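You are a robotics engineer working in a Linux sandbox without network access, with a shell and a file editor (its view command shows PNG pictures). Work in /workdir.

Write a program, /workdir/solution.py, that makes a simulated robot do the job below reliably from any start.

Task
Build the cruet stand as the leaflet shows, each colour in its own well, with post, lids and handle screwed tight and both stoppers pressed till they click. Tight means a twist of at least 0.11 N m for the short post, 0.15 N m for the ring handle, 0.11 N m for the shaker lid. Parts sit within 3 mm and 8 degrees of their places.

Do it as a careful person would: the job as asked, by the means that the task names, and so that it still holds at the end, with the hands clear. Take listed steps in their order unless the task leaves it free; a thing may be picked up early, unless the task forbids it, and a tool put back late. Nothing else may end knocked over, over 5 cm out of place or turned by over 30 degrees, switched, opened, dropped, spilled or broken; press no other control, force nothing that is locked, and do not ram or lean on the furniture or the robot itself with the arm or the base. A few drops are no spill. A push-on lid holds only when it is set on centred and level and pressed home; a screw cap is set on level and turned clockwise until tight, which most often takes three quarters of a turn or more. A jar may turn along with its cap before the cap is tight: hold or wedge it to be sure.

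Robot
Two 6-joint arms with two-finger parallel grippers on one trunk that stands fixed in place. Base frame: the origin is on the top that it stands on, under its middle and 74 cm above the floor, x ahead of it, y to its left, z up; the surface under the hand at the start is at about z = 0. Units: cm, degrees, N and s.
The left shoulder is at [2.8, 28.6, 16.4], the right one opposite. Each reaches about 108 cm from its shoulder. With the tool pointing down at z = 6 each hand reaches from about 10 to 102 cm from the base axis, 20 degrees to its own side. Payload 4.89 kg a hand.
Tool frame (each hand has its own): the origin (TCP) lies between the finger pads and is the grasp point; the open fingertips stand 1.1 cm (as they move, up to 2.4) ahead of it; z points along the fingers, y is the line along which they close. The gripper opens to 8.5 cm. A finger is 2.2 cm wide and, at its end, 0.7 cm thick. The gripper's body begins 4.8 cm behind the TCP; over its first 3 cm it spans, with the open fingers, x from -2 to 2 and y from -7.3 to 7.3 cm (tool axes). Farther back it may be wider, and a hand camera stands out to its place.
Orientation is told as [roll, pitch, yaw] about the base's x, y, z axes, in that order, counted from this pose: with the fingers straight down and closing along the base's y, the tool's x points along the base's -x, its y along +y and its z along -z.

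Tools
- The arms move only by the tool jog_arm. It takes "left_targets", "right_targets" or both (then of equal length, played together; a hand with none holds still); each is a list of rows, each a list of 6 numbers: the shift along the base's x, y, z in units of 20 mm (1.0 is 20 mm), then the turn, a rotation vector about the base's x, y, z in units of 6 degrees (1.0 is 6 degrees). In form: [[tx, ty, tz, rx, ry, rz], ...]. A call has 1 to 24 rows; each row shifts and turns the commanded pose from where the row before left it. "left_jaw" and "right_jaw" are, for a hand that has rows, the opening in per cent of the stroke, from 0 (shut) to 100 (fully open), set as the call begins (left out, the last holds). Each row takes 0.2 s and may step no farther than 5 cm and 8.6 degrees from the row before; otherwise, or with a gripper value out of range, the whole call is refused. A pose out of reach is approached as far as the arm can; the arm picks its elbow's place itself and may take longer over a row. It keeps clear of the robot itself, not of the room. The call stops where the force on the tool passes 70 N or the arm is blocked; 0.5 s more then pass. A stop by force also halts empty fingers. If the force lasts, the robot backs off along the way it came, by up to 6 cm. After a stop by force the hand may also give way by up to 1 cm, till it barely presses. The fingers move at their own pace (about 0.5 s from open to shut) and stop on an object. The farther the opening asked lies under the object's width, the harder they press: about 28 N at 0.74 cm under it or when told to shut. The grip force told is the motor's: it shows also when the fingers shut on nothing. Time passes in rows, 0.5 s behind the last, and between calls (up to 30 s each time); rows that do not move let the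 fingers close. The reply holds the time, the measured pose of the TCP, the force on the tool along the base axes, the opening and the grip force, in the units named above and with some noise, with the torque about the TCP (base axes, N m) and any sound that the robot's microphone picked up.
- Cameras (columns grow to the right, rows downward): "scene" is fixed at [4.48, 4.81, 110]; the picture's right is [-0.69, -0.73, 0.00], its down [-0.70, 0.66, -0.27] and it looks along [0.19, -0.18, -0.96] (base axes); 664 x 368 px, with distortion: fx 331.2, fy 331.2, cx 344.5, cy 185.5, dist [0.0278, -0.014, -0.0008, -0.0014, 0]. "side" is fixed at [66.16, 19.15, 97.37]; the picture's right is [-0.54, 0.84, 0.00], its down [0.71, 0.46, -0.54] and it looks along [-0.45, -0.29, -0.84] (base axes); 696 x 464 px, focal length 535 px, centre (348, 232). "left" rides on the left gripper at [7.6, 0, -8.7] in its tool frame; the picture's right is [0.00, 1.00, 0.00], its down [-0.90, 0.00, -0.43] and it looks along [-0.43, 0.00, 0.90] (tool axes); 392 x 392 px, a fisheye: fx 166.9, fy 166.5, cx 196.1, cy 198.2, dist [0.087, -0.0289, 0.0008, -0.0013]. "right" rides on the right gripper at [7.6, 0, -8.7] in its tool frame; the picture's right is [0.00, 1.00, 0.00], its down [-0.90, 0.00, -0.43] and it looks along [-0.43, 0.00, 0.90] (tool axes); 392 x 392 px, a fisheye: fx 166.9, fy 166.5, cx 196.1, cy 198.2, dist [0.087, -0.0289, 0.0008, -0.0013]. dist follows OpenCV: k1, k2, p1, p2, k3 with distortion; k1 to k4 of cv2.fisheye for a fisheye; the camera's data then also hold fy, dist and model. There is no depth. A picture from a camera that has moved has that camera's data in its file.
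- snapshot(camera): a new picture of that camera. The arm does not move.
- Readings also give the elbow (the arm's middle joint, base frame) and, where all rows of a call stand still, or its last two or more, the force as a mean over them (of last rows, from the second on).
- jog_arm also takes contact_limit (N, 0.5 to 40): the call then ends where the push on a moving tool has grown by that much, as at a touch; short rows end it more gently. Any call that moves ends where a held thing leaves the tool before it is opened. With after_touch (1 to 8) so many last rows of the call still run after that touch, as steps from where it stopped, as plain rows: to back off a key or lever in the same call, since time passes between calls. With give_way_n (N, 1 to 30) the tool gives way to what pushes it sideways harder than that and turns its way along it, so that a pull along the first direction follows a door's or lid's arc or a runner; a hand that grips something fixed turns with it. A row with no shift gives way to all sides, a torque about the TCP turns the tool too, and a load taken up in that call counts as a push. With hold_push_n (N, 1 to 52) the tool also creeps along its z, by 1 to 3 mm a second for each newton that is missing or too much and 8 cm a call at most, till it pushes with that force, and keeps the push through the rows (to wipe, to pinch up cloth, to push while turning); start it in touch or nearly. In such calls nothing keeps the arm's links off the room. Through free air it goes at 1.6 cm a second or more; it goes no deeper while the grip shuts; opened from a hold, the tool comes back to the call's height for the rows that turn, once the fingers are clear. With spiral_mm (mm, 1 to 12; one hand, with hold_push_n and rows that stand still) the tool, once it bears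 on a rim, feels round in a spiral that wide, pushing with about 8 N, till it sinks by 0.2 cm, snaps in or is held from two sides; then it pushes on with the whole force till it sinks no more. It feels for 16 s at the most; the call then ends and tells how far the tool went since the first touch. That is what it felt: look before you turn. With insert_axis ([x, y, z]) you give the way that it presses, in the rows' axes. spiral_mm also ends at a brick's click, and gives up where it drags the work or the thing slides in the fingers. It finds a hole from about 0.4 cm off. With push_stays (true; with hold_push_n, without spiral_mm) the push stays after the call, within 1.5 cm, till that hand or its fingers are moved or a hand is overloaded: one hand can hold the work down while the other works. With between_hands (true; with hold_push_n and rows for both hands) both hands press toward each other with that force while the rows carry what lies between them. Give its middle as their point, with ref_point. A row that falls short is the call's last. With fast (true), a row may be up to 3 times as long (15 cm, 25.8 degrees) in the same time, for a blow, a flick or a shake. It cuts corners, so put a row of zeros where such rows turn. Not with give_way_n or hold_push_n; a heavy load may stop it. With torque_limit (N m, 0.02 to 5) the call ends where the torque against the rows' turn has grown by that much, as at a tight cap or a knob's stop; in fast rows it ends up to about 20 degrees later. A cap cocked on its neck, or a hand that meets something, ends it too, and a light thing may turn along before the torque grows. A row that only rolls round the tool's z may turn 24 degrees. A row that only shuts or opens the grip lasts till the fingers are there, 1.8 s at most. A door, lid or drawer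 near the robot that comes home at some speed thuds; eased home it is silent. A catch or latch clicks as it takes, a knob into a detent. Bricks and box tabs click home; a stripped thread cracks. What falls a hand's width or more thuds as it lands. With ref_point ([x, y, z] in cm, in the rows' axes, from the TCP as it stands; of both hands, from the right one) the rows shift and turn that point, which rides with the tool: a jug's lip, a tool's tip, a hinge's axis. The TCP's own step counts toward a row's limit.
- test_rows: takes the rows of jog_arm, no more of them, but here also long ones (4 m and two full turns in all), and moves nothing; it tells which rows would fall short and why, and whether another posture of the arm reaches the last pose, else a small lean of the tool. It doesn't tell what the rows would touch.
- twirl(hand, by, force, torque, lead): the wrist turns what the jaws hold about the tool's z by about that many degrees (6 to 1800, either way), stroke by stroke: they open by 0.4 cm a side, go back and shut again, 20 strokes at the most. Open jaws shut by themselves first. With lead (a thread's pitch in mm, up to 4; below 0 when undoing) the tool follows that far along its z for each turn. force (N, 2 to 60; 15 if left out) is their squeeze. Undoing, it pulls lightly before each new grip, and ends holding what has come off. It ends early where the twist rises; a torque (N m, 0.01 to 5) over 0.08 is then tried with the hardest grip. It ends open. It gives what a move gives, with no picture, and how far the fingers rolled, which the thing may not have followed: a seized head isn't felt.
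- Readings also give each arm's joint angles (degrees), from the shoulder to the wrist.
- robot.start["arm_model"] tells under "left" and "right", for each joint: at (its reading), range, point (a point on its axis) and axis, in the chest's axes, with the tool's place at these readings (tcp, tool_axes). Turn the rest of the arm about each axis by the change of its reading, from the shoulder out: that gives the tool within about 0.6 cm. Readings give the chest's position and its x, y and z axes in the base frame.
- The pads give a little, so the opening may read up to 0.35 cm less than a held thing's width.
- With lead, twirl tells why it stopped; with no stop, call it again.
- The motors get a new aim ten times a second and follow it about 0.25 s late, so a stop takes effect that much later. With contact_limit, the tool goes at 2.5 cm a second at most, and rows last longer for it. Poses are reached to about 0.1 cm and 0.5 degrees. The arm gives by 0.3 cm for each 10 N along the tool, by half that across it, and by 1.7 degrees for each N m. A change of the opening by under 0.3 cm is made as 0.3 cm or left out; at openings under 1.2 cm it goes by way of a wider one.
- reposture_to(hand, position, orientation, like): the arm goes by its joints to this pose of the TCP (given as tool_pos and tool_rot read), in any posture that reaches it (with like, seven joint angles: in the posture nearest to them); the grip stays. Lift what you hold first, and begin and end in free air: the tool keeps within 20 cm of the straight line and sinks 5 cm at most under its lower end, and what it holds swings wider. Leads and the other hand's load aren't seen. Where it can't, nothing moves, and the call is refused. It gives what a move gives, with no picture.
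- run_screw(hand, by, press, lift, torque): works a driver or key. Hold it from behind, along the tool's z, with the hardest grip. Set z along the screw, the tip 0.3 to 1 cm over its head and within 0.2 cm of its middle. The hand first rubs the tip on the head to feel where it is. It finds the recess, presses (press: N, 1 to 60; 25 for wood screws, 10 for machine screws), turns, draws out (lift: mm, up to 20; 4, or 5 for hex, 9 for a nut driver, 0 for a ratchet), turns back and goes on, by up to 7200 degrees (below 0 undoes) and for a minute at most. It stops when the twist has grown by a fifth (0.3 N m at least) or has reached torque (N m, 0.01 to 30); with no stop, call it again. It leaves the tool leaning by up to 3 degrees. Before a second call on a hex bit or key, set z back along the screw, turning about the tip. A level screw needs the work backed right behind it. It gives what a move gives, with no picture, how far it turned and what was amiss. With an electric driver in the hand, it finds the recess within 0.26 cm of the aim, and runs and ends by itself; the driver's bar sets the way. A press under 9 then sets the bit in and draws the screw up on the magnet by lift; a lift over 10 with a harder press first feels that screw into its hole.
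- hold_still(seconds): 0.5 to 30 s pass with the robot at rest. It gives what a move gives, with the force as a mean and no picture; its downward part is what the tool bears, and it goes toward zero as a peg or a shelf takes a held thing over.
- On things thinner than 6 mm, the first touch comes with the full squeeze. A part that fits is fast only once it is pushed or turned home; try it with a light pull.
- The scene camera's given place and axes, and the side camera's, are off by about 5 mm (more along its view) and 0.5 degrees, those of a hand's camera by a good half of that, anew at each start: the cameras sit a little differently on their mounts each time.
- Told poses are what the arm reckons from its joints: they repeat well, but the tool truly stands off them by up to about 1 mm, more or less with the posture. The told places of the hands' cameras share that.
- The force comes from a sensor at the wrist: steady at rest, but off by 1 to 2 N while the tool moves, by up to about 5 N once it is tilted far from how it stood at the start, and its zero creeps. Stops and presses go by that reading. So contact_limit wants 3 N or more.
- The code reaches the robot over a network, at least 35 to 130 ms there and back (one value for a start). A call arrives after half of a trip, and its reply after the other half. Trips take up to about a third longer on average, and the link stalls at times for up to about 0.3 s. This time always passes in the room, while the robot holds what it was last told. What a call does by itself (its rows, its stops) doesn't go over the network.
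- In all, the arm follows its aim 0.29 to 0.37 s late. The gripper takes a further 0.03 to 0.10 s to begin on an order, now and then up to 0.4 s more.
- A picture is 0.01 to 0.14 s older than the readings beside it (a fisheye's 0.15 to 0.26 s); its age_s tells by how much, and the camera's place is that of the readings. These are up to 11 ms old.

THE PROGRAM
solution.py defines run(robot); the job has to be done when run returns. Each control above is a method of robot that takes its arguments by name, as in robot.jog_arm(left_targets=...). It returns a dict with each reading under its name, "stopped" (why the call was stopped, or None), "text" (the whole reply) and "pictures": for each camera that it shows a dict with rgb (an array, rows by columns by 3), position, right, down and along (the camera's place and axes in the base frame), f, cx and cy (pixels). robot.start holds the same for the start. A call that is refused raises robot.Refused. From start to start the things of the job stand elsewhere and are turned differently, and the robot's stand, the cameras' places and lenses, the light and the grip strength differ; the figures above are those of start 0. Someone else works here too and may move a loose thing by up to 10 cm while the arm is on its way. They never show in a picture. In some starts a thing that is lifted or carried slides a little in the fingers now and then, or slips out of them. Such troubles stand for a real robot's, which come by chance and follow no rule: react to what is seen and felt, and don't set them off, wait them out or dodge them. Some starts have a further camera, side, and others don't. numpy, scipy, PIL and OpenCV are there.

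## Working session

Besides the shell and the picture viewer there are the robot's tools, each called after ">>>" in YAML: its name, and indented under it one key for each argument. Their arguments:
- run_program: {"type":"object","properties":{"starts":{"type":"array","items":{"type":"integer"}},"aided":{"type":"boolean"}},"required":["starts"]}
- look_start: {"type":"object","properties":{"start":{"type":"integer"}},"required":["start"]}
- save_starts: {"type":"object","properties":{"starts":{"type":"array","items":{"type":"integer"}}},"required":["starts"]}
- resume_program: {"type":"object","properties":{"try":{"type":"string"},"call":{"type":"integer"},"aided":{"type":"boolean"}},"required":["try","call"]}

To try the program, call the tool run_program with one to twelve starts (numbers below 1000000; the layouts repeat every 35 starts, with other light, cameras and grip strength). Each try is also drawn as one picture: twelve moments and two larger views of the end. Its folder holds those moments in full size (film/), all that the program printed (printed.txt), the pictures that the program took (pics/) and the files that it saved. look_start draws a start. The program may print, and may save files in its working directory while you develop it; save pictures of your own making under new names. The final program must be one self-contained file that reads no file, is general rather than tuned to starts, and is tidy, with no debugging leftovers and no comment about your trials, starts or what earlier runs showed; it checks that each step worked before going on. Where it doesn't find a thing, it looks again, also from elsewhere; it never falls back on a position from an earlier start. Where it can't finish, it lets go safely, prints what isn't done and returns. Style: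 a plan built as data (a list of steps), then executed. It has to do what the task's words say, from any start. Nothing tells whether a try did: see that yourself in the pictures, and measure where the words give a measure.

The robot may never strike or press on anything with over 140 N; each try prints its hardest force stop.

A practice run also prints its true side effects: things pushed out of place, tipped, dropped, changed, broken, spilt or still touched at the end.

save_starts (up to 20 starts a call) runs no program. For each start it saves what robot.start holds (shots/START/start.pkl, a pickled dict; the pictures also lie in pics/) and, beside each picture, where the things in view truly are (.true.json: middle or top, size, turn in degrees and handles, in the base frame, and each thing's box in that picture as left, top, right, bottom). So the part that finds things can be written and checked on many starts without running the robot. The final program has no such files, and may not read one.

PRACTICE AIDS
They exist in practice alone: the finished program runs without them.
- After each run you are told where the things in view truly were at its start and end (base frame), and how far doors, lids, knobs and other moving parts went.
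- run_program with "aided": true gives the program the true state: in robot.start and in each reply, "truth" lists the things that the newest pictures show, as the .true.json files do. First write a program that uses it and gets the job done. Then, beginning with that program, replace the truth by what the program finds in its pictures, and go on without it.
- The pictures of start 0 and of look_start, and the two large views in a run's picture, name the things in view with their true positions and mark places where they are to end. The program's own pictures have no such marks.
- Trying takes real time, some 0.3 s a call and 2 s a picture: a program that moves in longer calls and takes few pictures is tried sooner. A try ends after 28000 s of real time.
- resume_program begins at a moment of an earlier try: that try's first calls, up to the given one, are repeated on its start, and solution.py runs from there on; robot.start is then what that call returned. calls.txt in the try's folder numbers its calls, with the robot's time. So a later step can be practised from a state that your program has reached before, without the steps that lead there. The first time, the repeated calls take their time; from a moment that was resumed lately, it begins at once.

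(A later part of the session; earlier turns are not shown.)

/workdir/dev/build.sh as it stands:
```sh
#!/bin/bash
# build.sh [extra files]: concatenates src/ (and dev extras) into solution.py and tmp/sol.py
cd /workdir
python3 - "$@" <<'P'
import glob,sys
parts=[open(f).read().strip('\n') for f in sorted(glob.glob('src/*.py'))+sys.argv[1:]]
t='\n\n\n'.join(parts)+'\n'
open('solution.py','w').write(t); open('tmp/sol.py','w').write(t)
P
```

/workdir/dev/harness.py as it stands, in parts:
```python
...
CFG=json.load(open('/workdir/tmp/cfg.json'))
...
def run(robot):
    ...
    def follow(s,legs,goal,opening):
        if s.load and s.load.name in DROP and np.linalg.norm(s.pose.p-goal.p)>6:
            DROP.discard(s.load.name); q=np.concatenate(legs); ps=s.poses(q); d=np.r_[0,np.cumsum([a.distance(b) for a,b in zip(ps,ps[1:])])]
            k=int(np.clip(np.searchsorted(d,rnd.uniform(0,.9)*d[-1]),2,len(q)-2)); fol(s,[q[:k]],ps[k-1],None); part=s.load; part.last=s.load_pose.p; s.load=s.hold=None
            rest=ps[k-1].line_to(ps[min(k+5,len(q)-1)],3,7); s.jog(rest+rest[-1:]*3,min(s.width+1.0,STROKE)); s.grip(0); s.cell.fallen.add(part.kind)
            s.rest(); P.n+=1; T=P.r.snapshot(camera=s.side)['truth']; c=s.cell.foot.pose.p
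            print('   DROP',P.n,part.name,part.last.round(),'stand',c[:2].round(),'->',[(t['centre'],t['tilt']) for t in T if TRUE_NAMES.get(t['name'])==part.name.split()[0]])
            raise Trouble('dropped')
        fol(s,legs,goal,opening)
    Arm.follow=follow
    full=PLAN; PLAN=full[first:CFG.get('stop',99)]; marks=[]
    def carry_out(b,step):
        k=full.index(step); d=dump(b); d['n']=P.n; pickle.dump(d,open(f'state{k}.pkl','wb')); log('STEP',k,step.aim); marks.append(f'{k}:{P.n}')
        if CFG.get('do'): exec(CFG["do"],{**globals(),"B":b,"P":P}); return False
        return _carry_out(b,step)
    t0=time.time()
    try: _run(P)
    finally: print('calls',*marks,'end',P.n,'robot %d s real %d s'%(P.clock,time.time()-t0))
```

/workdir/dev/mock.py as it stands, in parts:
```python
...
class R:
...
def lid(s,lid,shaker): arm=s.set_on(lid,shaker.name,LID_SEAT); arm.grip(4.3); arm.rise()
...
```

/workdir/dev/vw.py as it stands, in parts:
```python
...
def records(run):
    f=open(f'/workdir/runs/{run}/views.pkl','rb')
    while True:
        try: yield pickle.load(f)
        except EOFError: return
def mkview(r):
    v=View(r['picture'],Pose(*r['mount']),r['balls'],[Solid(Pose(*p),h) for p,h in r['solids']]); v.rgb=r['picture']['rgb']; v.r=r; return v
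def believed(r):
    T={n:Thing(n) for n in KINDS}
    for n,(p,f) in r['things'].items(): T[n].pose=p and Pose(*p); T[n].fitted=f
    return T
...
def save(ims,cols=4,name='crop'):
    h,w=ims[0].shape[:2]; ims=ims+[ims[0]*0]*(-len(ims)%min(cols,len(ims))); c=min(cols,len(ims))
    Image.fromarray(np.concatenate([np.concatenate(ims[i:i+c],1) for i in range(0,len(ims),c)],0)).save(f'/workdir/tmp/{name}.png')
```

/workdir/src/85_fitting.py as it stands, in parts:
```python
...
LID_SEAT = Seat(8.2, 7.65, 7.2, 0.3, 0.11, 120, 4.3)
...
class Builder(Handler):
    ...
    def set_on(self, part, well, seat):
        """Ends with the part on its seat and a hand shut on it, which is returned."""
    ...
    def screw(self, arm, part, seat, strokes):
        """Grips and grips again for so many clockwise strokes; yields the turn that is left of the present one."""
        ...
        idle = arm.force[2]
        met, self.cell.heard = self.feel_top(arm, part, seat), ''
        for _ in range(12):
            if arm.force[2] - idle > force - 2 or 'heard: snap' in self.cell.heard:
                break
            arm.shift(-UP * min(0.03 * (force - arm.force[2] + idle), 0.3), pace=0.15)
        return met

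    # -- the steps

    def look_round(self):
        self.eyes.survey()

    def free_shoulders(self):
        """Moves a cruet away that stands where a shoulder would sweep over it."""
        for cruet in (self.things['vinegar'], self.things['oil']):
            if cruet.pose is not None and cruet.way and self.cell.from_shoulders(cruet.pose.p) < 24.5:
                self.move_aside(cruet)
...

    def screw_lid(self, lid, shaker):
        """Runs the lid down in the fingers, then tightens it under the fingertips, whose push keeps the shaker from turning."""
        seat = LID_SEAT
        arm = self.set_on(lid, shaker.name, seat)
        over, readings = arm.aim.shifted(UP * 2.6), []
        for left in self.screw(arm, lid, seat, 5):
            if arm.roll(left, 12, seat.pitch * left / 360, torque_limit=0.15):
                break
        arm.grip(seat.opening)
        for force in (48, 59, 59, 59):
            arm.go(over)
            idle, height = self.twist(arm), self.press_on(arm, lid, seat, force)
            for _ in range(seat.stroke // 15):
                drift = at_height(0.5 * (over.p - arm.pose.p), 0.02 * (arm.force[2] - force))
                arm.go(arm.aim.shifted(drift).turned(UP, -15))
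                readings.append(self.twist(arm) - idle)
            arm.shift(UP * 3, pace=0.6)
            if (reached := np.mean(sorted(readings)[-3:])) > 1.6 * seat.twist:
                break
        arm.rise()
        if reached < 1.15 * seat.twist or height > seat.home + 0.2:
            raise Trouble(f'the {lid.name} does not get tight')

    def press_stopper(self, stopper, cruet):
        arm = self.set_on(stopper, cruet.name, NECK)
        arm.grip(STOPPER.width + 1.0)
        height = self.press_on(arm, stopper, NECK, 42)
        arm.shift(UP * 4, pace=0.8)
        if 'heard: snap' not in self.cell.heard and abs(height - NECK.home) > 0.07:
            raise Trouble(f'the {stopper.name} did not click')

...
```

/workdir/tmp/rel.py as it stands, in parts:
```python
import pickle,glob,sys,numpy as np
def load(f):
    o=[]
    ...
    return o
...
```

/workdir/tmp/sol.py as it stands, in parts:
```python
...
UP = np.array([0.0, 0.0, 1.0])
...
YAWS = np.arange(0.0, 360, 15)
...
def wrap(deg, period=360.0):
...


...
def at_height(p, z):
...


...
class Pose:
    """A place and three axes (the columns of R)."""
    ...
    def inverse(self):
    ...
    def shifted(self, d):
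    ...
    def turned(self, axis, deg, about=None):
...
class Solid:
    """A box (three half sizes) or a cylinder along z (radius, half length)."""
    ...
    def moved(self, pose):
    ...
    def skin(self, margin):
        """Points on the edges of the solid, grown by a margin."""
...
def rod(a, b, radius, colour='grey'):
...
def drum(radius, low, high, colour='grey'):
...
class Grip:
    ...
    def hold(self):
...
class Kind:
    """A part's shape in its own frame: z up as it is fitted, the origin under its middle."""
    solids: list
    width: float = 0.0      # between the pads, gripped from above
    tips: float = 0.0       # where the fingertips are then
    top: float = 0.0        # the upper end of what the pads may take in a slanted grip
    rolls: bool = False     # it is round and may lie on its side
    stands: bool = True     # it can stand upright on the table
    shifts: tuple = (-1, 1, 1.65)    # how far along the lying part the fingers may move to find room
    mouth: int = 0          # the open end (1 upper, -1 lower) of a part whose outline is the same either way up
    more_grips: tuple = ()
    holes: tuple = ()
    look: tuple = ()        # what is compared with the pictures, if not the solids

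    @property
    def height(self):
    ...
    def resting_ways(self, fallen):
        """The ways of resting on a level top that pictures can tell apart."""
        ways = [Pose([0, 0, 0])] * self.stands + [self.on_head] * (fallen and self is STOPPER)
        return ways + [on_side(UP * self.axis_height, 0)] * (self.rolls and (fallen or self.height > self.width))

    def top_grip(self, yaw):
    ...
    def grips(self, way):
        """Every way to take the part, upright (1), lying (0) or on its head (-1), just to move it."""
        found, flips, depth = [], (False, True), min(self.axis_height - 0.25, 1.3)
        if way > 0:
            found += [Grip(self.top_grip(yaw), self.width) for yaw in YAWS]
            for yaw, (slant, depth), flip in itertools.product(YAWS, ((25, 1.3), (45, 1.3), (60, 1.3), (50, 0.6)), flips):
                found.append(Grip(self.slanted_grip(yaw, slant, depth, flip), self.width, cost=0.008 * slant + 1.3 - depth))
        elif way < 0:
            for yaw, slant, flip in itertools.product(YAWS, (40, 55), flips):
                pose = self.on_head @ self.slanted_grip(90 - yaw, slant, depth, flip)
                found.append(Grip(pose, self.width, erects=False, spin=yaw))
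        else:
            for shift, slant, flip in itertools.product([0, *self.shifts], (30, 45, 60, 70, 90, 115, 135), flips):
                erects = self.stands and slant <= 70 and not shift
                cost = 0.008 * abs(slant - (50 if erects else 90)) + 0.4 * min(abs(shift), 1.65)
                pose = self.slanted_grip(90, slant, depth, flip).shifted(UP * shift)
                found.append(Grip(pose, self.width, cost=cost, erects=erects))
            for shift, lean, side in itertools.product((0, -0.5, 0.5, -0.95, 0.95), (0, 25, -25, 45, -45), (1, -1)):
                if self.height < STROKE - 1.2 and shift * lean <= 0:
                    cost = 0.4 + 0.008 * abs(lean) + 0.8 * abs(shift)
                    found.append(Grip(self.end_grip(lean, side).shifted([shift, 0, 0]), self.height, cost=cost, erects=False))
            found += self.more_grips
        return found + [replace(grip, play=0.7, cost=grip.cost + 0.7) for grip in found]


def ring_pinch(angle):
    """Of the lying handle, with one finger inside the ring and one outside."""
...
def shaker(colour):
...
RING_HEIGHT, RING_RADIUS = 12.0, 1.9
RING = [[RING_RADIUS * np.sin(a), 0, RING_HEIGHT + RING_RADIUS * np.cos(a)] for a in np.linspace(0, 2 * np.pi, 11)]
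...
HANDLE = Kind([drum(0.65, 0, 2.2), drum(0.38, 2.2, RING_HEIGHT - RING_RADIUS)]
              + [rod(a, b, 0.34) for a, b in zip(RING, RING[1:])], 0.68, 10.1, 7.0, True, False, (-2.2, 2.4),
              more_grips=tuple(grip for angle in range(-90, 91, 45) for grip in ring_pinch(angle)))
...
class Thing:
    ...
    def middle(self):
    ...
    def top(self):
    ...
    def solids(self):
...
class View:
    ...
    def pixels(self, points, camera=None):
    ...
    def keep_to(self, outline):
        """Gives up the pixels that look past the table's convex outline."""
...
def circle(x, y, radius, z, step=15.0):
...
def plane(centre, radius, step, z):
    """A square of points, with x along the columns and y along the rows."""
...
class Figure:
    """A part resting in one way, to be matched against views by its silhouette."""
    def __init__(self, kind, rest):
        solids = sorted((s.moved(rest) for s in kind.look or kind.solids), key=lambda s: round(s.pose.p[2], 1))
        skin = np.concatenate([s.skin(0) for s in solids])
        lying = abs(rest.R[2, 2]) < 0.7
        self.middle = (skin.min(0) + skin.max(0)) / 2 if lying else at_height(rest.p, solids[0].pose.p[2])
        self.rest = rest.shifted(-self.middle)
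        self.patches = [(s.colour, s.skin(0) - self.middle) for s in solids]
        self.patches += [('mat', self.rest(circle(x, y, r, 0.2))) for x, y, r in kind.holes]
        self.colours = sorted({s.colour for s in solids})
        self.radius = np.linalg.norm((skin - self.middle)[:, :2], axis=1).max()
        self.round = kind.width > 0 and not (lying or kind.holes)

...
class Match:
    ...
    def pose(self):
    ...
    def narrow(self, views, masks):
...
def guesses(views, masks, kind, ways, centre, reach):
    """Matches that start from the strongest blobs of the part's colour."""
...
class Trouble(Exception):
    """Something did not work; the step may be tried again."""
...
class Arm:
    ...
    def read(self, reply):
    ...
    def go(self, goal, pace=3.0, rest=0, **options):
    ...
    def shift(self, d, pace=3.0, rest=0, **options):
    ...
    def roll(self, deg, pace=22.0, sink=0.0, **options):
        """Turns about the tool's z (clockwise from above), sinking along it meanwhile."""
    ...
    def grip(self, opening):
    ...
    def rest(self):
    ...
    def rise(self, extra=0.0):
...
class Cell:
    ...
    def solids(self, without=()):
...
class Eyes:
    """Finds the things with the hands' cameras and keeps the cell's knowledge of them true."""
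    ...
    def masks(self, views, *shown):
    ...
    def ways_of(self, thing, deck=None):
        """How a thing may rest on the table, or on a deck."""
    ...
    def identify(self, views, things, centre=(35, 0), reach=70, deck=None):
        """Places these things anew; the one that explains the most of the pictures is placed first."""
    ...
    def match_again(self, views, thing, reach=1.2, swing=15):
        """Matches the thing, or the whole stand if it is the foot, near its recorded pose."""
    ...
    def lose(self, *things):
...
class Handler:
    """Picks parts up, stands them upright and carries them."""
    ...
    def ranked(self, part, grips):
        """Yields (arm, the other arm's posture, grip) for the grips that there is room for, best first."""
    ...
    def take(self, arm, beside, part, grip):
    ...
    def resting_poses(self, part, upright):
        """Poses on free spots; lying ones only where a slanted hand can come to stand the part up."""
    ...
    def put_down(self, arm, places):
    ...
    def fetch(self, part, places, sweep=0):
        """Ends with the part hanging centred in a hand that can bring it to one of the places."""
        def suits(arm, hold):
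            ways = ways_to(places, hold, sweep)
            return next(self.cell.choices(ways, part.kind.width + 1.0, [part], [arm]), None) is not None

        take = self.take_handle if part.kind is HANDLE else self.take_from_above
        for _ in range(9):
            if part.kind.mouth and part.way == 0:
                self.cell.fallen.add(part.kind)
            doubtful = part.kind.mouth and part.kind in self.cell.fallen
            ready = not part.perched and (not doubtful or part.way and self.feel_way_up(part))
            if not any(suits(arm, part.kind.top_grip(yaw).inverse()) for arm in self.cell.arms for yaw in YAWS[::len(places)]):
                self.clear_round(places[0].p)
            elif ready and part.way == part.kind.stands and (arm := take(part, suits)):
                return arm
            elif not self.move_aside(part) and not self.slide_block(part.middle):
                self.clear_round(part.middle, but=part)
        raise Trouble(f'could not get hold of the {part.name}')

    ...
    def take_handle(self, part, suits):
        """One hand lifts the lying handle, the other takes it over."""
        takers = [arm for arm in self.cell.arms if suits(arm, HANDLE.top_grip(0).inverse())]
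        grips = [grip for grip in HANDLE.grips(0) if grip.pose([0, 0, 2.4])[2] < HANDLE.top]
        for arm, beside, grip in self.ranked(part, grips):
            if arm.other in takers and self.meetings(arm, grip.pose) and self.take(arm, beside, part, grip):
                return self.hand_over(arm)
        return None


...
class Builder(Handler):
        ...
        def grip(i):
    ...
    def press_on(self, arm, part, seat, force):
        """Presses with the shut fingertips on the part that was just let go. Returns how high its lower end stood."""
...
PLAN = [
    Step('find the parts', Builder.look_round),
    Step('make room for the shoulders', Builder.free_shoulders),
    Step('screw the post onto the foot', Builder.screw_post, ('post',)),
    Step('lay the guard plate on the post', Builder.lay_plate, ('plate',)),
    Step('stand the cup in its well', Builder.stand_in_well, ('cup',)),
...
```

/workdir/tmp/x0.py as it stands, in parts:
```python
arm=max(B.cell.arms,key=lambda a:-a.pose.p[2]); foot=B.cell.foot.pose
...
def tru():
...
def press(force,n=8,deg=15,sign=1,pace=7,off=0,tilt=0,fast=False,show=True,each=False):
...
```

>>> resume_program:
  try: "052_start27"
  call: 480
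  aided: true

```text
start 27: the program ran to its end; ended at 1317 s after 506 calls; force stops 0; side effects: none; picture: runs/062_start27/film.png
truly, at the start (base frame, cm): cruet stand foot middle [34.6, -3.4, 1.6], turned -93.0 degrees; guard plate middle [39.4, -26.0, 0.9], turned 165.0 degrees; oil cruet middle [28.8, 14.7, 5.9], turned -83.0 degrees; vinegar cruet middle [21.6, 13.6, 5.9], turned 86.0 degrees; salt shaker middle [18.0, -40.7, 3.5], turned -77.0 degrees; pepper shaker middle [45.4, -10.8, 3.5], turned 11.0 degrees; toothpick cup middle [47.8, -43.5, 3.1], turned 110.0 degrees; short post middle [20.3, -9.3, 0.9], turned -41.0 degrees; ring handle middle [52.5, 6.2, 0.6], turned -13.0 degrees; shaker lid middle [20.5, -30.0, 0.9], turned 175.0 degrees; shaker lid middle [39.9, 28.9, 0.9], turned -127.0 degrees; cruet stopper middle [33.4, 21.5, 1.3], turned 66.0 degrees; cruet stopper middle [51.2, 37.9, 1.3], turned 99.0 degrees; leaflet middle [71.8, 5.4, 13.3], turned -90.0 degrees; parts block middle [48.0, 23.5, 1.2], turned -90.0 degrees
truly, at the end (base frame, cm): cruet stand foot middle [34.7, -4.0, 1.6], turned -92.0 degrees; guard plate middle [34.7, -4.0, 5.5], turned -92.0 degrees; oil cruet middle [28.8, 14.7, 5.9], turned -83.0 degrees; vinegar cruet middle [21.6, 13.6, 5.9], turned 86.0 degrees; salt shaker middle [31.2, -0.7, 4.7], turned -124.0 degrees; pepper shaker middle [30.9, -7.0, 4.7], turned -156.0 degrees; toothpick cup middle [38.8, -4.2, 4.3], turned 106.0 degrees; short post middle [34.7, -4.0, 4.7], turned 98.0 degrees; ring handle middle [52.5, 6.2, 0.6], turned -13.0 degrees; shaker lid middle [30.9, -7.0, 8.1], turned -80.0 degrees; shaker lid middle [39.9, 28.9, 0.9], turned -127.0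 degrees; cruet stopper middle [33.4, 21.5, 1.3], turned 66.0 degrees; cruet stopper middle [51.2, 37.9, 1.3], turned 99.0 degrees; parts block middle [48.0, 23.5, 1.2], turned -90.0 degrees; leaflet middle [71.8, 5.4, 13.3], turned -90.0 degrees
(518, -103, array([30.7, -6.5,  8.1]))
F25 8x15 pace7 off0 tilt0: 518 -> 539 shaker -15 [0.05 0.06 0.08 0.06 0.08 0.09 0.08 0.1 ] lat 4 [523, 529, 530, 532, 535, 539, 539, 539]
F48 8x15 pace7 off0 tilt0: 539 -> 539 shaker -21 [0.09 0.08 0.09 0.11 0.11 0.09 0.18 0.13] lat 7 [538, 539, 538, 538, 538, 539, 539, 539]
F40 4x-15 pace7 off0 tilt0: 539 -> 538 shaker 8 [-0.09 -0.06 -0.06 -0.08] lat 4 [538, 539, 538, 538]
F48 2x60 pace20 off0 tilt0: 538 -> 538 shaker -10 [0.13 0.15] lat 9 
not undone
F48 8x8 pace1 off0 tilt0: 538 -> 539 shaker -28 [0.06 0.08 0.06 0.06 0.06 0.07 0.1  0.1 ] lat 4 
not undone
F48 8x15 pace7 off0.25 tilt4: 539 -> 538 shaker -14 [0.08 0.09 0.14 0.12 0.12 0.14 0.11 0.11] lat 8 
not undone
F48 8x15 pace7 off-0.25 tilt4: 539 -> 539 shaker -16 [0.04 0.1  0.13 0.13 0.14 0.12 0.14 0.13] lat 8 
not undone
F35 8x15 pace7 off0 tilt0: 538 -> 539 shaker -14 [0.05 0.07 0.06 0.07 0.07 0.1  0.13 0.1 ] lat 5 
F35 8x15 pace7 off0 tilt0: 539 -> 538 shaker -18 [0.09 0.11 0.05 0.08 0.07 0.08 0.09 0.1 ] lat 5 
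F35 8x15 pace7 off0 tilt0: 538 -> 539 shaker -18 [0.06 0.08 0.04 0.09 0.1  0.09 0.09 0.07] lat 6 
Not done: screw a lid onto the pepper shaker; screw a lid onto the salt shaker; stand the vinegar cruet in its well; stand the oil cruet in its well; press a stopper into the vinegar cruet; press a stopper into the oil cruet; screw the ring handle onto the post; take the hands away
calls 7:408 end 827 robot 1317 s real 397 s
```

```bash
cd /workdir && cat >> tmp/x0.py <<'E'
def peak(force,pace,limits,deg=120,fast=False):
    out=[]
    for lim in limits:
        o=Pose(at_height(tru()[2],12.9),top.R); arm.go(o,rest=1); arm.grip(0)
        if force: B.press_on(arm, lid, seat, force)
        y=arm.pose.yaw; hit=arm.roll(deg,pace,torque_limit=lim,**({'fast':True} if fast else {}))
        out.append(f'{lim}:{"HIT" if hit else "-"}@{wrap(y-arm.pose.yaw-90)+90:.0f} T{arm.torque[2]:.2f} F{arm.force[2]:.0f}'); arm.shift(UP*3,pace=.6)
        if not hit: break
    print(f'peak F{force} pace{pace}',*out,tru()[:2])
E
cat > tmp/x1.py <<'E'
WHO,REL0='pepper',-105
exec(open('/workdir/tmp/x0.py').read())
arm.rise(); print(tru())
press(48,each=True); press(48,each=True); press(15,each=True); press(25,each=True); 
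peak(0,20,(.03,.05,.08))
peak(25,6,(.1,.13,.16,.2))
peak(25,20,(.1,.13,.16,.2))
peak(48,6,(.13,.16,.2,.25))
peak(48,20,(.13,.16,.2,.25))
arm.rise()
E
```

```text
(no output)
```

>>> resume_program:
  try: "052_start27"
  call: 480
  aided: true

```text
start 27: the program ran to its end; ended at 1147 s after 343 calls; force stops 0; side effects: none; picture: runs/063_start27/film.png
truly, at the start (base frame, cm): cruet stand foot middle [34.6, -3.4, 1.6], turned -93.0 degrees; guard plate middle [39.4, -26.0, 0.9], turned 165.0 degrees; oil cruet middle [28.8, 14.7, 5.9], turned -83.0 degrees; vinegar cruet middle [21.6, 13.6, 5.9], turned 86.0 degrees; salt shaker middle [18.0, -40.7, 3.5], turned -77.0 degrees; pepper shaker middle [45.4, -10.8, 3.5], turned 11.0 degrees; toothpick cup middle [47.8, -43.5, 3.1], turned 110.0 degrees; short post middle [20.3, -9.3, 0.9], turned -41.0 degrees; ring handle middle [52.5, 6.2, 0.6], turned -13.0 degrees; shaker lid middle [20.5, -30.0, 0.9], turned 175.0 degrees; shaker lid middle [39.9, 28.9, 0.9], turned -127.0 degrees; cruet stopper middle [33.4, 21.5, 1.3], turned 66.0 degrees; cruet stopper middle [51.2, 37.9, 1.3], turned 99.0 degrees; leaflet middle [71.8, 5.4, 13.3], turned -90.0 degrees; parts block middle [48.0, 23.5, 1.2], turned -90.0 degrees
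truly, at the end (base frame, cm): cruet stand foot middle [34.9, -3.4, 1.6], turned -93.0 degrees; guard plate middle [35.0, -3.4, 5.5], turned -92.0 degrees; oil cruet middle [28.8, 14.7, 5.9], turned -83.0 degrees; vinegar cruet middle [21.6, 13.6, 5.9], turned 86.0 degrees; salt shaker middle [31.5, 0.0, 4.7], turned -125.0 degrees; pepper shaker middle [31.2, -6.4, 4.7], turned 142.0 degrees; toothpick cup middle [39.1, -3.6, 4.3], turned 106.0 degrees; short post middle [34.9, -3.4, 4.7], turned 98.0 degrees; ring handle middle [52.5, 6.2, 0.6], turned -13.0 degrees; shaker lid middle [31.2, -6.4, 8.1], turned -142.0 degrees; shaker lid middle [39.9, 28.9, 0.9], turned -127.0 degrees; cruet stopper middle [33.4, 21.5, 1.3], turned 66.0 degrees; cruet stopper middle [51.2, 37.9, 1.3], turned 99.0 degrees; parts block middle [48.0, 23.5, 1.2], turned -90.0 degrees; leaflet middle [71.8, 5.4, 13.3], turned -90.0 degrees
(518, -103, array([30.7, -6.5,  8.1]))
F48 8x15 pace7 off0 tilt0: 518 -> 533 shaker -17 [0.11 0.1  0.1  0.07 0.09 0.14 0.17 0.13] lat 6 [526, 530, 533, 532, 533, 533, 533, 533]
F48 8x15 pace7 off0 tilt0: 533 -> 533 shaker -20 [0.12 0.08 0.09 0.13 0.11 0.13 0.09 0.13] lat 7 [533, 532, 533, 533, 533, 533, 533, 534]
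F15 8x15 pace7 off0 tilt0: 533 -> 533 shaker -14 [0.05 0.05 0.05 0.07 0.05 0.06 0.05 0.06] lat 3 [533, 534, 533, 534, 533, 534, 533, 533]
F25 8x15 pace7 off0 tilt0: 533 -> 538 shaker -15 [0.06 0.04 0.07 0.08 0.07 0.09 0.09 0.06] lat 4 [536, 537, 538, 538, 539, 538, 538, 539]
peak F0 pace20 0.03:-@120 T-0.01 F-1 (538, -169)
peak F25 pace6 0.1:HIT@12 T-0.01 F1 0.13:HIT@10 T-0.02 F2 0.16:HIT@10 T-0.02 F2 0.2:-@120 T0.06 F22 (539, 176)
peak F25 pace20 0.1:HIT@9 T0.04 F0 0.13:HIT@26 T-0.02 F2 0.16:HIT@53 T-0.01 F1 0.2:-@120 T0.07 F24 (538, 164)
peak F48 pace6 0.13:HIT@4 T-0.03 F3 0.16:HIT@36 T-0.03 F2 0.2:-@120 T0.10 F46 (538, 150)
peak F48 pace20 0.13:HIT@18 T0.01 F2 0.16:HIT@38 T-0.02 F3 0.2:HIT@28 T-0.04 F3 0.25:-@120 T0.11 F45 (539, 142)
Not done: screw a lid onto the pepper shaker; screw a lid onto the salt shaker; stand the vinegar cruet in its well; stand the oil cruet in its well; press a stopper into the vinegar cruet; press a stopper into the oil cruet; screw the ring handle onto the post; take the hands away
calls 7:408 end 685 robot 1147 s real 273 s
```

```bash
cd /workdir
cat > tmp/p3.py <<'E'
import sys; sys.path.insert(0,'dev'); from ed import sub
t=open('src/85_fitting.py').read()
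old=t[t.index("    def screw_lid(self"):t.index("    def press_stopper(self")]
sub('85',old,'''    def screw_lid(self, lid, shaker):
        """Runs the lid down in the fingers, then tightens it under the fingertips, whose push keeps the shaker from turning."""
        seat = LID_SEAT
        arm = self.set_on(lid, shaker.name, seat)
        over, proofs = arm.aim.shifted(UP * 2.6), 0
        for left in self.screw(arm, lid, seat, 5):
            if arm.roll(left, 12, seat.pitch * left / 360, torque_limit=0.15):
                break
        arm.grip(seat.opening)
        for _ in range(5):
            proofs += self.try_lid(arm, lid, over)
            if proofs == 2:
                return arm.rise()
            for force in (24, 29):      # a harder push makes the thread drag
                self.coax_lid(arm, lid, over, force)
        raise Trouble(f'the {lid.name} does not get tight')

''')
sub('85','''    # -- the steps
''','''    def coax_lid(self, arm, lid, over, force):
        """One stroke with the fingertips pressed on the middle of the lid; they slip once it is home."""
        arm.go(over)
        self.press_on(arm, lid, LID_SEAT, force)
        for _ in range(LID_SEAT.stroke // 15):
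            drift = at_height(0.5 * (over.p - arm.pose.p), 0.02 * (arm.force[2] - force))
            arm.go(arm.aim.shifted(drift).turned(UP, -15))
        arm.shift(UP * 3, pace=0.6)

    def try_lid(self, arm, lid, over):
        """True if the lid is down and stands well over the twist asked."""
        arm.go(over)
        height = self.press_on(arm, lid, LID_SEAT, 46)
        firm = arm.roll(LID_SEAT.stroke, 20, torque_limit=1.45 * LID_SEAT.twist)
        arm.shift(UP * 3, pace=0.6)
        return firm and height < LID_SEAT.home + 0.2

    # -- the steps
''')
# upright handle
sub('30',"ways = [Pose([0, 0, 0])] * self.stands + [self.on_head]","ways = [Pose([0, 0, 0])] * (self.stands or fallen) + [self.on_head]")
sub('30',"stands: bool = True     # it can stand upright on the table","stands: bool = True     # it can safely be stood upright on the table")
sub('30','''        if way > 0:
            found += [Grip(self.top_grip(yaw), self.width) for yaw in YAWS]
''','''        if way > 0 and self is HANDLE:
            found += [Grip(self.top_grip(yaw), self.width, play=1.9) for yaw in (0, 180)]
        elif way > 0:
            found += [Grip(self.top_grip(yaw), self.width) for yaw in YAWS]
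''')
sub('40','''        lying = abs(rest.R[2, 2]) < 0.7
        self.middle = (skin.min(0) + skin.max(0)) / 2 if lying else at_height(rest.p, solids[0].pose.p[2])
''','''        on_its_base = kind.stands and abs(rest.R[2, 2]) > 0.7
        self.middle = at_height(rest.p, solids[0].pose.p[2]) if on_its_base else (skin.min(0) + skin.max(0)) / 2
''')
sub('40',"self.round = kind.width > 0 and not (lying or kind.holes)","self.round = kind.width > 0 and on_its_base and not kind.holes")
sub('80',"elif ready and part.way == part.kind.stands and (arm := take(part, suits)):","elif ready and (part.way == 1 or part.kind is HANDLE) and (arm := take(part, suits)):")
sub('80','''        """One hand lifts the lying handle, the other takes it over."""
        takers = [arm for arm in self.cell.arms if suits(arm, HANDLE.top_grip(0).inverse())]
''','''        """One hand lifts the lying handle, the other takes it over. One that stands is simply taken by its ring."""
        takers = [arm for arm in self.cell.arms if suits(arm, HANDLE.top_grip(0).inverse())]
        if part.way:
            choices = self.ranked(part, HANDLE.grips(1))
            return next((arm for arm, beside, grip in choices if arm in takers and self.take(arm, beside, part, grip)), None)
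''')
E
python3 tmp/p3.py && dev/build.sh dev/harness.py && cat dev/vw.py | head -40
```

```text
import sys; sys.path[:0]=['/workdir/dev','/workdir/tmp']
from mock import *
from PIL import Image,ImageDraw
np.set_printoptions(precision=2)
def records(run):
    f=open(f'/workdir/runs/{run}/views.pkl','rb')
    while True:
        try: yield pickle.load(f)
        except EOFError: return
def mkview(r):
    v=View(r['picture'],Pose(*r['mount']),r['balls'],[Solid(Pose(*p),h) for p,h in r['solids']]); v.rgb=r['picture']['rgb']; v.r=r; return v
def believed(r):
    T={n:Thing(n) for n in KINDS}
    for n,(p,f) in r['things'].items(): T[n].pose=p and Pose(*p); T[n].fitted=f
    return T
def true(r,n,near=None):
    L=[t for t in r['truth'] or [] if TRUE_NAMES.get(t['name'])==n.split()[0]]
    return min(L,key=lambda t:0 if near is None else np.linalg.norm(near-t['centre'])) if L else None
def masked(v,m): return np.uint8(v.rgb*(.45+.55*m[...,None]))
def save(ims,cols=4,name='crop'):
    h,w=ims[0].shape[:2]; ims=ims+[ims[0]*0]*(-len(ims)%min(cols,len(ims))); c=min(cols,len(ims))
    Image.fromarray(np.concatenate([np.concatenate(ims[i:i+c],1) for i in range(0,len(ims),c)],0)).save(f'/workdir/tmp/{name}.png')
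```

```bash
cd /workdir && cat > tmp/t1.py <<'E'
import sys; sys.path[:0]=['/workdir/dev']
from vw import *
import time
R=[r for r in records('059_start104') if 864<r['n']<1300]
D=pickle.load(open('/workdir/runs/059_start104/state13.pkl','rb'))
class C: pass
def eyes(r):
    c=C(); c.things=believed(r); c.arms=[]; c.fallen={HANDLE}; c.foot=c.things['foot']; c.deck=c.things['plate']; return Eyes(c)
groups=[];
for r in R:
    k=tuple(r['stack'][2:5])
    if groups and groups[-1][0]==k and len(groups[-1][1])<(3 if 'views_round' in k else 10): groups[-1][1].append(r)
    else: groups.append((k,[r]))
for k,g in groups[:12]:
    V=[mkview(r) for r in g]; [v.keep_to(D['outline']) for v in V]; E=eyes(g[0]); h=E.things['handle']; h.pose=None; t=time.time()
    E.identify(V,[h],*((np.array([28,-10,18.]),26) if 'views_round' in k else ()))
    print(k,len(g),h.pose and (h.way,h.pose.p,round(h.pose.yaw)),'%.1fs'%(time.time()-t))
    if h.pose and k==groups[0][0] and g is groups[0][1]:
        ims=[]
        for v in V:
            m=E.match_again([v],h); print('   single',m.pose.p,round(m.pose.yaw),'q%.2f s%.2f'%(m.quality,m.seen))
            im=v.rgb.copy(); c=v.pixels(h.middle).astype(int)
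            im=cv2.resize(im,None,fx=4,fy=4,interpolation=cv2.INTER_CUBIC)
            for s in h.solids():
                for p in v.pixels(s.skin(0))[::3]: cv2.circle(im,tuple(((p+.5)*4).astype(int)),0,(255,0,0))
            ims.append(im[max(c[1]*4-200,0):][:400,max(c[0]*4-200,0):][:,:400])
        save(ims,3)
E
python3 tmp/t1.py
```

```text
('look_from', 'views_round', 'search') 3 None 0.5s
('look_from', 'views_of_table', 'search') 10 None 0.6s
('look_from', 'views_round', 'search') 3 None 0.6s
('look_from', 'views_round', 'search') 3 None 1.0s
('look_from', 'views_of_table', 'search') 10 None 1.0s
('look_from', 'views_round', 'search') 3 None 0.6s
('look_from', 'views_round', 'search') 3 None 1.0s
('look_from', 'views_round', 'find_stand') 3 None 0.6s
('look_from', 'views_of_table', 'review') 10 None 0.7s
('look_from', 'views_round', 'search') 3 None 0.7s
('look_from', 'views_of_table', 'search') 10 None 0.7s
('look_from', 'views_round', 'search') 3 None 0.6s
```

```bash
cd /workdir && cat > tmp/t2.py <<'E'
exec(open('tmp/t1.py').read().split('for k,g in groups')[0])
k,g=groups[0]; V=[mkview(r) for r in g]; E=eyes(g[0]); h=E.things['handle']; M=E.masks(V); ways=E.ways_of(h)
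G=guesses(V,M,HANDLE,ways,np.array([28,-10,18.]),26)
for m in G:
    c=m.centre.copy(); o=[]
    for _ in range(3): m.narrow(V,M); o.append('%.1f/%.2f'%(m.gain,m.quality))
    print(c,m.pose.p,round(m.pose.yaw),o)
ims=[]
for v in V:
    c=v.pixels(np.array([27.2,-12,7])).astype(int); 
    for im in (v.rgb,np.uint8(np.dstack([v.maps['grey']]*3)*255)):
        ims.append(cv2.resize(im[max(c[1]-60,0):][:120,max(c[0]-60,0):][:,:120],None,fx=3,fy=3,interpolation=cv2.INTER_CUBIC))
save(ims[::2]+ims[1::2],3)
E
python3 tmp/t2.py
```

```text
[24.5  -9.    7.11] [ 27.12 -12.08   0.  ] -21 ['-2.0/-0.28', '-1.0/-0.14', '-0.7/-0.09']
[24.5 -9.   0.5] [40.28  2.99  0.5 ] -64 ['0.1/1.27', '0.1/1.00', '0.1/0.42']
[ 24.   -18.     7.11] [ 26.7 -14.1   0. ] 147 ['-7.0/-0.89', '-5.8/-0.82', '-4.9/-0.75']
[ 24.  -18.    0.5] [22.07 -8.48  0.5 ] 78 ['-5.0/-0.63', '-7.9/-0.70', '-8.4/-0.72']
[30.5  -4.    7.11] [32.68 -3.1   0.  ] 3 ['0.3/1.11', '0.2/0.47', '0.2/0.61']
[30.5 -4.   0.5] [27.18  7.75  0.5 ] 36 ['0.2/0.89', '0.2/0.68', '0.2/0.58']
[34.5  -4.    7.11] [32.7 -3.1  0. ] 3 ['0.3/1.05', '0.2/0.52', '0.2/0.60']
[34.5 -4.   0.5] [41.87  7.44  0.5 ] -39 ['0.2/1.09', '0.1/0.76', '0.1/0.60']
```

View /workdir/tmp/crop.png

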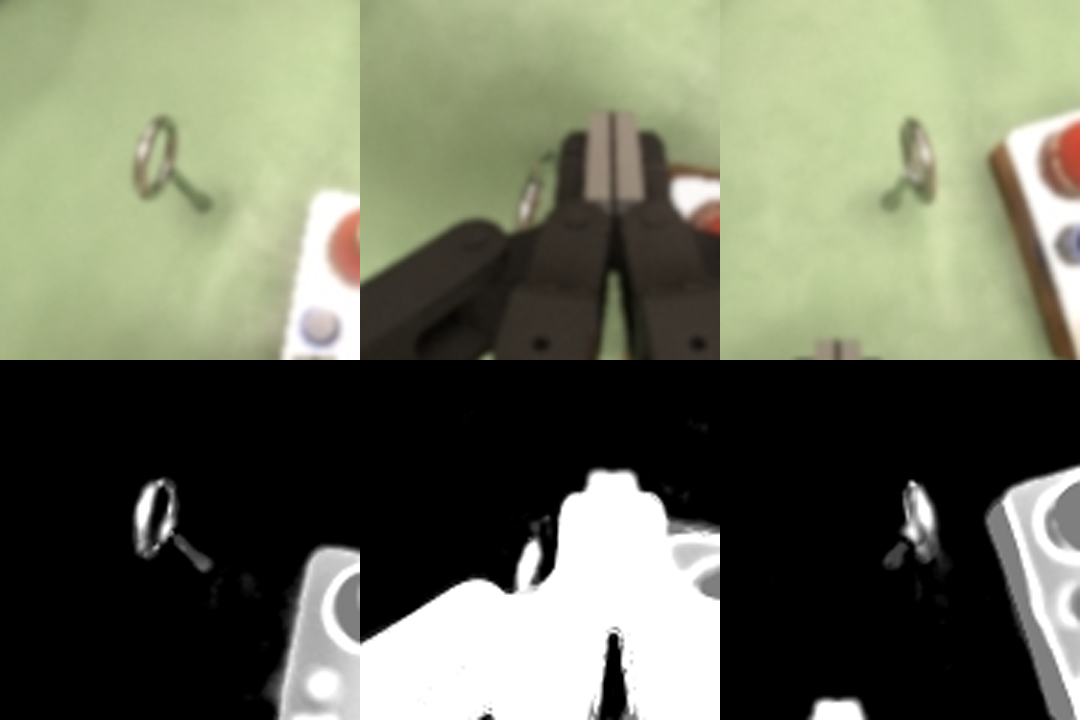

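```bash
cd /workdir && cat > tmp/p4.py <<'E'
import sys; sys.path.insert(0,'dev'); from ed import sub
sub('40','''        solids = sorted((s.moved(rest) for s in kind.look or kind.solids), key=lambda s: round(s.pose.p[2], 1))
''','''        erect = abs(rest.R[2, 2]) > 0.7
        shown = RING if erect and kind is HANDLE else kind.look or kind.solids      # an upright shaft mirrors the mat
        solids = sorted((s.moved(rest) for s in shown), key=lambda s: round(s.pose.p[2], 1))
''')
sub('40',"on_its_base = kind.stands and abs(rest.R[2, 2]) > 0.7","on_its_base = erect and kind.stands")
sub('40','''    main = max(kind.look or kind.solids, key=lambda s: s.area)
    size = min(np.sqrt(main.area) / 2, 5.0)
    points = plane(centre, reach, 0.5, ways[0].p[2] + min(main.pose.p[2], 2.0) * kind.stands)
''','''    if kind is HANDLE and len(ways) > 1:
        return [match for way in ways for match in guesses(views, masks, kind, [way], centre, reach)]
    main, figures = max(kind.look or kind.solids, key=lambda s: s.area), [Figure(kind, rest) for rest in ways]
    size = min(np.sqrt(main.area) / 2, 5.0)
    points = plane(centre, reach, 0.5, figures[0].middle[2] if kind is HANDLE else ways[0].p[2] + min(main.pose.p[2], 2.0))
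''')
sub('40','''    figures = [Figure(kind, rest) for rest in ways]
    swing,''','''    swing,''')
sub('30','''RING = [[RING_RADIUS * np.sin(a), 0, RING_HEIGHT + RING_RADIUS * np.cos(a)] for a in np.linspace(0, 2 * np.pi, 11)]
''','''RING = [rod(*([RING_RADIUS * np.sin(a), 0, RING_HEIGHT + RING_RADIUS * np.cos(a)] for a in np.radians([deg, deg + 36])), 0.34)
        for deg in range(0, 360, 36)]
''')
sub('30','''HANDLE = Kind([drum(0.65, 0, 2.2), drum(0.38, 2.2, RING_HEIGHT - RING_RADIUS)]
              + [rod(a, b, 0.34) for a, b in zip(RING, RING[1:])], 0.68, 10.1, 7.0, True, False, (-2.2, 2.4),
''','''HANDLE = Kind([drum(0.65, 0, 2.2), drum(0.38, 2.2, RING_HEIGHT - RING_RADIUS), *RING], 0.68, 10.1, 7.0, True, False, (-2.2, 2.4),
''')
E
python3 tmp/p4.py && dev/build.sh dev/harness.py && python3 tmp/t2.py && python3 tmp/t1.py
```

```text
[ 27. -12.  12.] [ 27.15 -12.08   0.  ] -3 ['0.8/0.20', '0.8/0.18', '0.8/0.18']
[ 5. -7. 12.] [ 1.1  -7.52  0.  ] 33 ['1.4/0.32', '1.3/0.27', '1.2/0.24']
[ 2. 13. 12.] [-0.47  9.18  0.  ] 60 ['3.4/0.44', '2.5/0.31', '2.1/0.25']
[  2.  -18.5  12. ] [ -1.07 -16.92   0.  ] -78 ['3.0/0.43', '2.3/0.30', '1.9/0.23']
[  2.  -12.5  12. ] [-0.25 -9.2   0.  ] 69 ['3.5/0.51', '2.8/0.38', '2.4/0.32']
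[31.  -3.5 12. ] [32.73 -3.13  0.  ] 3 ['0.2/0.39', '0.2/1.00', '0.2/0.66']
[24.5 -9.   0.5] [40.28  2.99  0.5 ] -64 ['0.1/1.27', '0.1/1.00', '0.1/0.42']
[35.  -4.   0.5] [27.22  7.75  0.5 ] 36 ['0.2/0.88', '0.2/0.64', '0.2/0.56']
[30.  -4.   0.5] [27.24  7.75  0.5 ] 36 ['0.2/0.92', '0.2/0.68', '0.2/0.57']
[ 24.5 -17.5   0.5] [22.05 -8.37  0.5 ] 77 ['-5.1/-0.63', '-7.8/-0.70', '-8.4/-0.72']
('look_from', 'views_round', 'search') 3 None 0.2s
('look_from', 'views_of_table', 'search') 10 (1, array([ 27.07, -12.07,   0.  ]), 0) 0.3s
('look_from', 'views_round', 'search') 3 (1, array([ 27.05, -12.  ,   0.  ]), 0) 0.2s
('look_from', 'views_round', 'search') 3 (1, array([ 27.02, -12.15,   0.  ]), -3) 0.3s
('look_from', 'views_of_table', 'search') 10 (1, array([ 27.23, -12.12,   0.  ]), 0) 0.3s
('look_from', 'views_round', 'search') 3 (1, array([ 27.05, -12.  ,   0.  ]), 0) 0.2s
('look_from', 'views_round', 'search') 3 (1, array([ 27.07, -12.12,   0.  ]), -3) 0.3s
('look_from', 'views_round', 'find_stand') 3 (1, array([ 27.12, -12.  ,   0.  ]), -3) 0.2s
('look_from', 'views_of_table', 'review') 10 (1, array([ 27.07, -12.07,   0.  ]), 0) 0.4s
('look_from', 'views_round', 'search') 3 None 0.2s
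('look_from', 'views_of_table', 'search') 10 (1, array([ 27.15, -12.07,   0.  ]), 0) 0.3s
('look_from', 'views_round', 'search') 3 (1, array([ 27.05, -12.  ,   0.  ]), 0) 0.2s
```

```bash
cd /workdir && cat > tmp/t3.py <<'E'
exec(open('tmp/t1.py').read().split('for k,g in groups')[0])
import sol
base=list(sol.RING)
for r,dz,R_ in ((.34,0,1),(.28,0,1),(.24,0,1),(.28,.3,1),(.28,0,1.08),(.28,.3,1.08),(.28,0,.93)):
    sol.RING[:]=[Solid(Pose((s.pose.p-UP*12)*R_+UP*(12+dz),s.pose.R),[r,s.half[1]*R_]) for s in base]
    o=[];P=[];S=[]
    for k,g in groups[:6]:
        V=[mkview(x) for x in g]; [v.keep_to(D['outline']) for v in V]; E=eyes(g[0]); h=E.things['handle']; h.pose=Pose([27.2,-12,0])
        m=E.match_again(V,h); o.append('%.1f/%.2f'%(m.gain,m.quality)); P.append(m.pose.p[:2])
        for v in V:
            if np.linalg.norm((v.camera.p-h.pose.p)[:2])<14:
                m=E.match_again([v],h)
                if m.seen>.6: S.append([m.quality,*m.pose.p[:2]])
    S=np.array(S); print(r,dz,R_,*o,np.mean(P,0),'single q',np.sort(S[:,0]),'sd',S[:,1:].std(0))
E
python3 tmp/t3.py
```

```text
0.34 0 1 0.8/0.18 1.4/0.35 2.9/0.50 3.1/0.41 2.1/0.42 3.0/0.52 [ 27.1  -12.08] single q [0.19 0.26 0.59 0.61 0.61 0.62] sd [0.13 0.1 ]
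0.28 0 1 0.8/0.18 1.4/0.35 2.9/0.50 3.1/0.41 2.1/0.42 3.0/0.52 [ 27.1  -12.08] single q [0.19 0.26 0.59 0.61 0.61 0.62] sd [0.13 0.1 ]
0.24 0 1 0.8/0.18 1.4/0.35 2.9/0.50 3.1/0.41 2.1/0.42 3.0/0.52 [ 27.1  -12.08] single q [0.19 0.26 0.59 0.61 0.61 0.62] sd [0.13 0.1 ]
0.28 0.3 1 0.8/0.18 1.4/0.35 2.9/0.50 3.1/0.41 2.1/0.42 3.0/0.52 [ 27.1  -12.08] single q [0.19 0.26 0.59 0.61 0.61 0.62] sd [0.13 0.1 ]
0.28 0 1.08 0.8/0.18 1.4/0.35 2.9/0.50 3.1/0.41 2.1/0.42 3.0/0.52 [ 27.1  -12.08] single q [0.19 0.26 0.59 0.61 0.61 0.62] sd [0.13 0.1 ]
0.28 0.3 1.08 0.8/0.18 1.4/0.35 2.9/0.50 3.1/0.41 2.1/0.42 3.0/0.52 [ 27.1  -12.08] single q [0.19 0.26 0.59 0.61 0.61 0.62] sd [0.13 0.1 ]
0.28 0 0.93 0.8/0.18 1.4/0.35 2.9/0.50 3.1/0.41 2.1/0.42 3.0/0.52 [ 27.1  -12.08] single q [0.19 0.26 0.59 0.61 0.61 0.62] sd [0.13 0.1 ]
```

```bash
cd /workdir && sed -i 's/^import sol$//; s/sol\.RING/RING/g' tmp/t3.py && python3 tmp/t3.py
```

```text
0.34 0 1 0.8/0.18 1.4/0.35 2.9/0.50 3.1/0.41 2.1/0.42 3.0/0.52 [ 27.1  -12.08] single q [0.19 0.26 0.59 0.61 0.61 0.62] sd [0.13 0.1 ]
0.28 0 1 1.1/0.30 1.6/0.50 3.1/0.67 3.3/0.56 2.2/0.57 3.2/0.68 [ 27.09 -12.07] single q [0.33 0.39 0.78 0.79 0.79 0.8 ] sd [0.16 0.1 ]
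0.24 0 1 1.2/0.41 1.6/0.62 3.1/0.81 3.3/0.67 2.2/0.70 3.1/0.82 [ 27.09 -12.07] single q [0.45 0.51 0.86 0.93 0.95 0.96] sd [0.16 0.1 ]
0.28 0.3 1 1.2/0.33 1.6/0.51 3.1/0.67 3.4/0.57 2.3/0.58 3.3/0.70 [ 27.19 -11.97] single q [0.32 0.37 0.76 0.77 0.77 0.78] sd [0.1  0.08]
0.28 0 1.08 0.9/0.25 1.5/0.45 3.2/0.64 3.6/0.57 2.0/0.48 3.3/0.66 [ 27.12 -12.07] single q [0.28 0.3  0.65 0.66 0.71 0.71] sd [0.13 0.1 ]
0.28 0.3 1.08 1.0/0.26 1.5/0.45 3.0/0.61 3.6/0.56 2.0/0.48 3.2/0.65 [ 27.21 -11.94] single q [0.26 0.27 0.62 0.64 0.68 0.68] sd [0.07 0.08]
0.28 0 0.93 1.1/0.33 1.5/0.53 2.7/0.64 2.6/0.46 2.3/0.62 2.8/0.66 [ 27.09 -12.07] single q [0.33 0.45 0.82 0.84 0.89 0.9 ] sd [0.14 0.11]
```

```bash
cd /workdir && cat > tmp/p5.py <<'E'
import sys; sys.path.insert(0,'dev'); from ed import sub
sub('30','''RING = [rod(*([RING_RADIUS * np.sin(a), 0, RING_HEIGHT + RING_RADIUS * np.cos(a)] for a in np.radians([deg, deg + 36])), 0.34)
        for deg in range(0, 360, 36)]
''','')
sub('30','''def shaker(colour):''','''def ring(height, thickness):
    points = [[RING_RADIUS * np.sin(a), 0, height + RING_RADIUS * np.cos(a)] for a in np.linspace(0, 2 * np.pi, 11)]
    return [rod(a, b, thickness) for a, b in zip(points, points[1:])]


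def shaker(colour):''')
sub('30','''HANDLE = Kind([drum(0.65, 0, 2.2), drum(0.38, 2.2, RING_HEIGHT - RING_RADIUS), *RING], 0.68, 10.1, 7.0, True, False, (-2.2, 2.4),
              more_grips=tuple(grip for angle in range(-90, 91, 45) for grip in ring_pinch(angle)))
''','''HANDLE = Kind([drum(0.65, 0, 2.2), drum(0.38, 2.2, RING_HEIGHT - RING_RADIUS), *ring(RING_HEIGHT, 0.34)],
              0.68, 10.1, 7.0, True, False, (-2.2, 2.4),
              more_grips=tuple(grip for angle in range(-90, 91, 45) for grip in ring_pinch(angle)))
ERECT_HANDLE = ring(12.3, 0.24)     # all that shows of it when it stands: upright steel mirrors the mat
''')
sub('40',"shown = RING if erect and kind is HANDLE else kind.look or kind.solids      # an upright shaft mirrors the mat","shown = ERECT_HANDLE if erect and kind is HANDLE else kind.look or kind.solids")
E
python3 tmp/p5.py && python3 - <<'E'
t=open('/workdir/dev/harness.py').read()
t=t.replace("if s.load and s.load.name in DROP and np.linalg.norm(s.pose.p-goal.p)>6:","if s.load and s.load.name in DROP and np.linalg.norm(s.pose.p-goal.p)>6 and (s.load.kind is not HANDLE or abs(s.hold.R[2,2])>.95 or not CFG.get('ring')):")
t=t.replace("    full=PLAN;","""    if CFG.get('standhandle'):
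        th=Handler.take_handle; done=[]
        def take_handle(s,part,suits):
            arm=th(s,part,suits)
            if arm and not done:
                done.append(1); s.cell.fallen.add(HANDLE); s.put_down(arm,s.resting_poses(part,True)); print('   stood',part.pose.p,part.way); s.eyes.lose(part)
            return arm
        Handler.take_handle=take_handle
    full=PLAN;""")
open('/workdir/dev/harness.py','w').write(t)
E
dev/build.sh dev/harness.py && python3 tmp/t1.py | head -8; echo '{"watch":0,"resume":["059_start137",13],"standhandle":1}' > tmp/cfg.json
```

```text
('look_from', 'views_round', 'search') 3 (1, array([ 27.23, -12.  ,   0.  ]), 177) 0.4s
   single [ 27.15 -12.07   0.  ] 180 q0.44 s1.00
   single [ 27.07 -12.08   0.  ] 180 q0.16 s0.00
   single [ 27.23 -12.     0.  ] 177 q0.49 s1.00
('look_from', 'views_of_table', 'search') 10 (1, array([ 27.15, -12.07,   0.  ]), 0) 0.5s
('look_from', 'views_round', 'search') 3 (1, array([ 27.2 , -11.92,   0.  ]), 0) 0.4s
('look_from', 'views_round', 'search') 3 (1, array([ 27.23, -11.85,   0.  ]), 177) 0.5s
('look_from', 'views_of_table', 'search') 10 (1, array([ 27.27, -12.07,   0.  ]), 0) 0.6s
```

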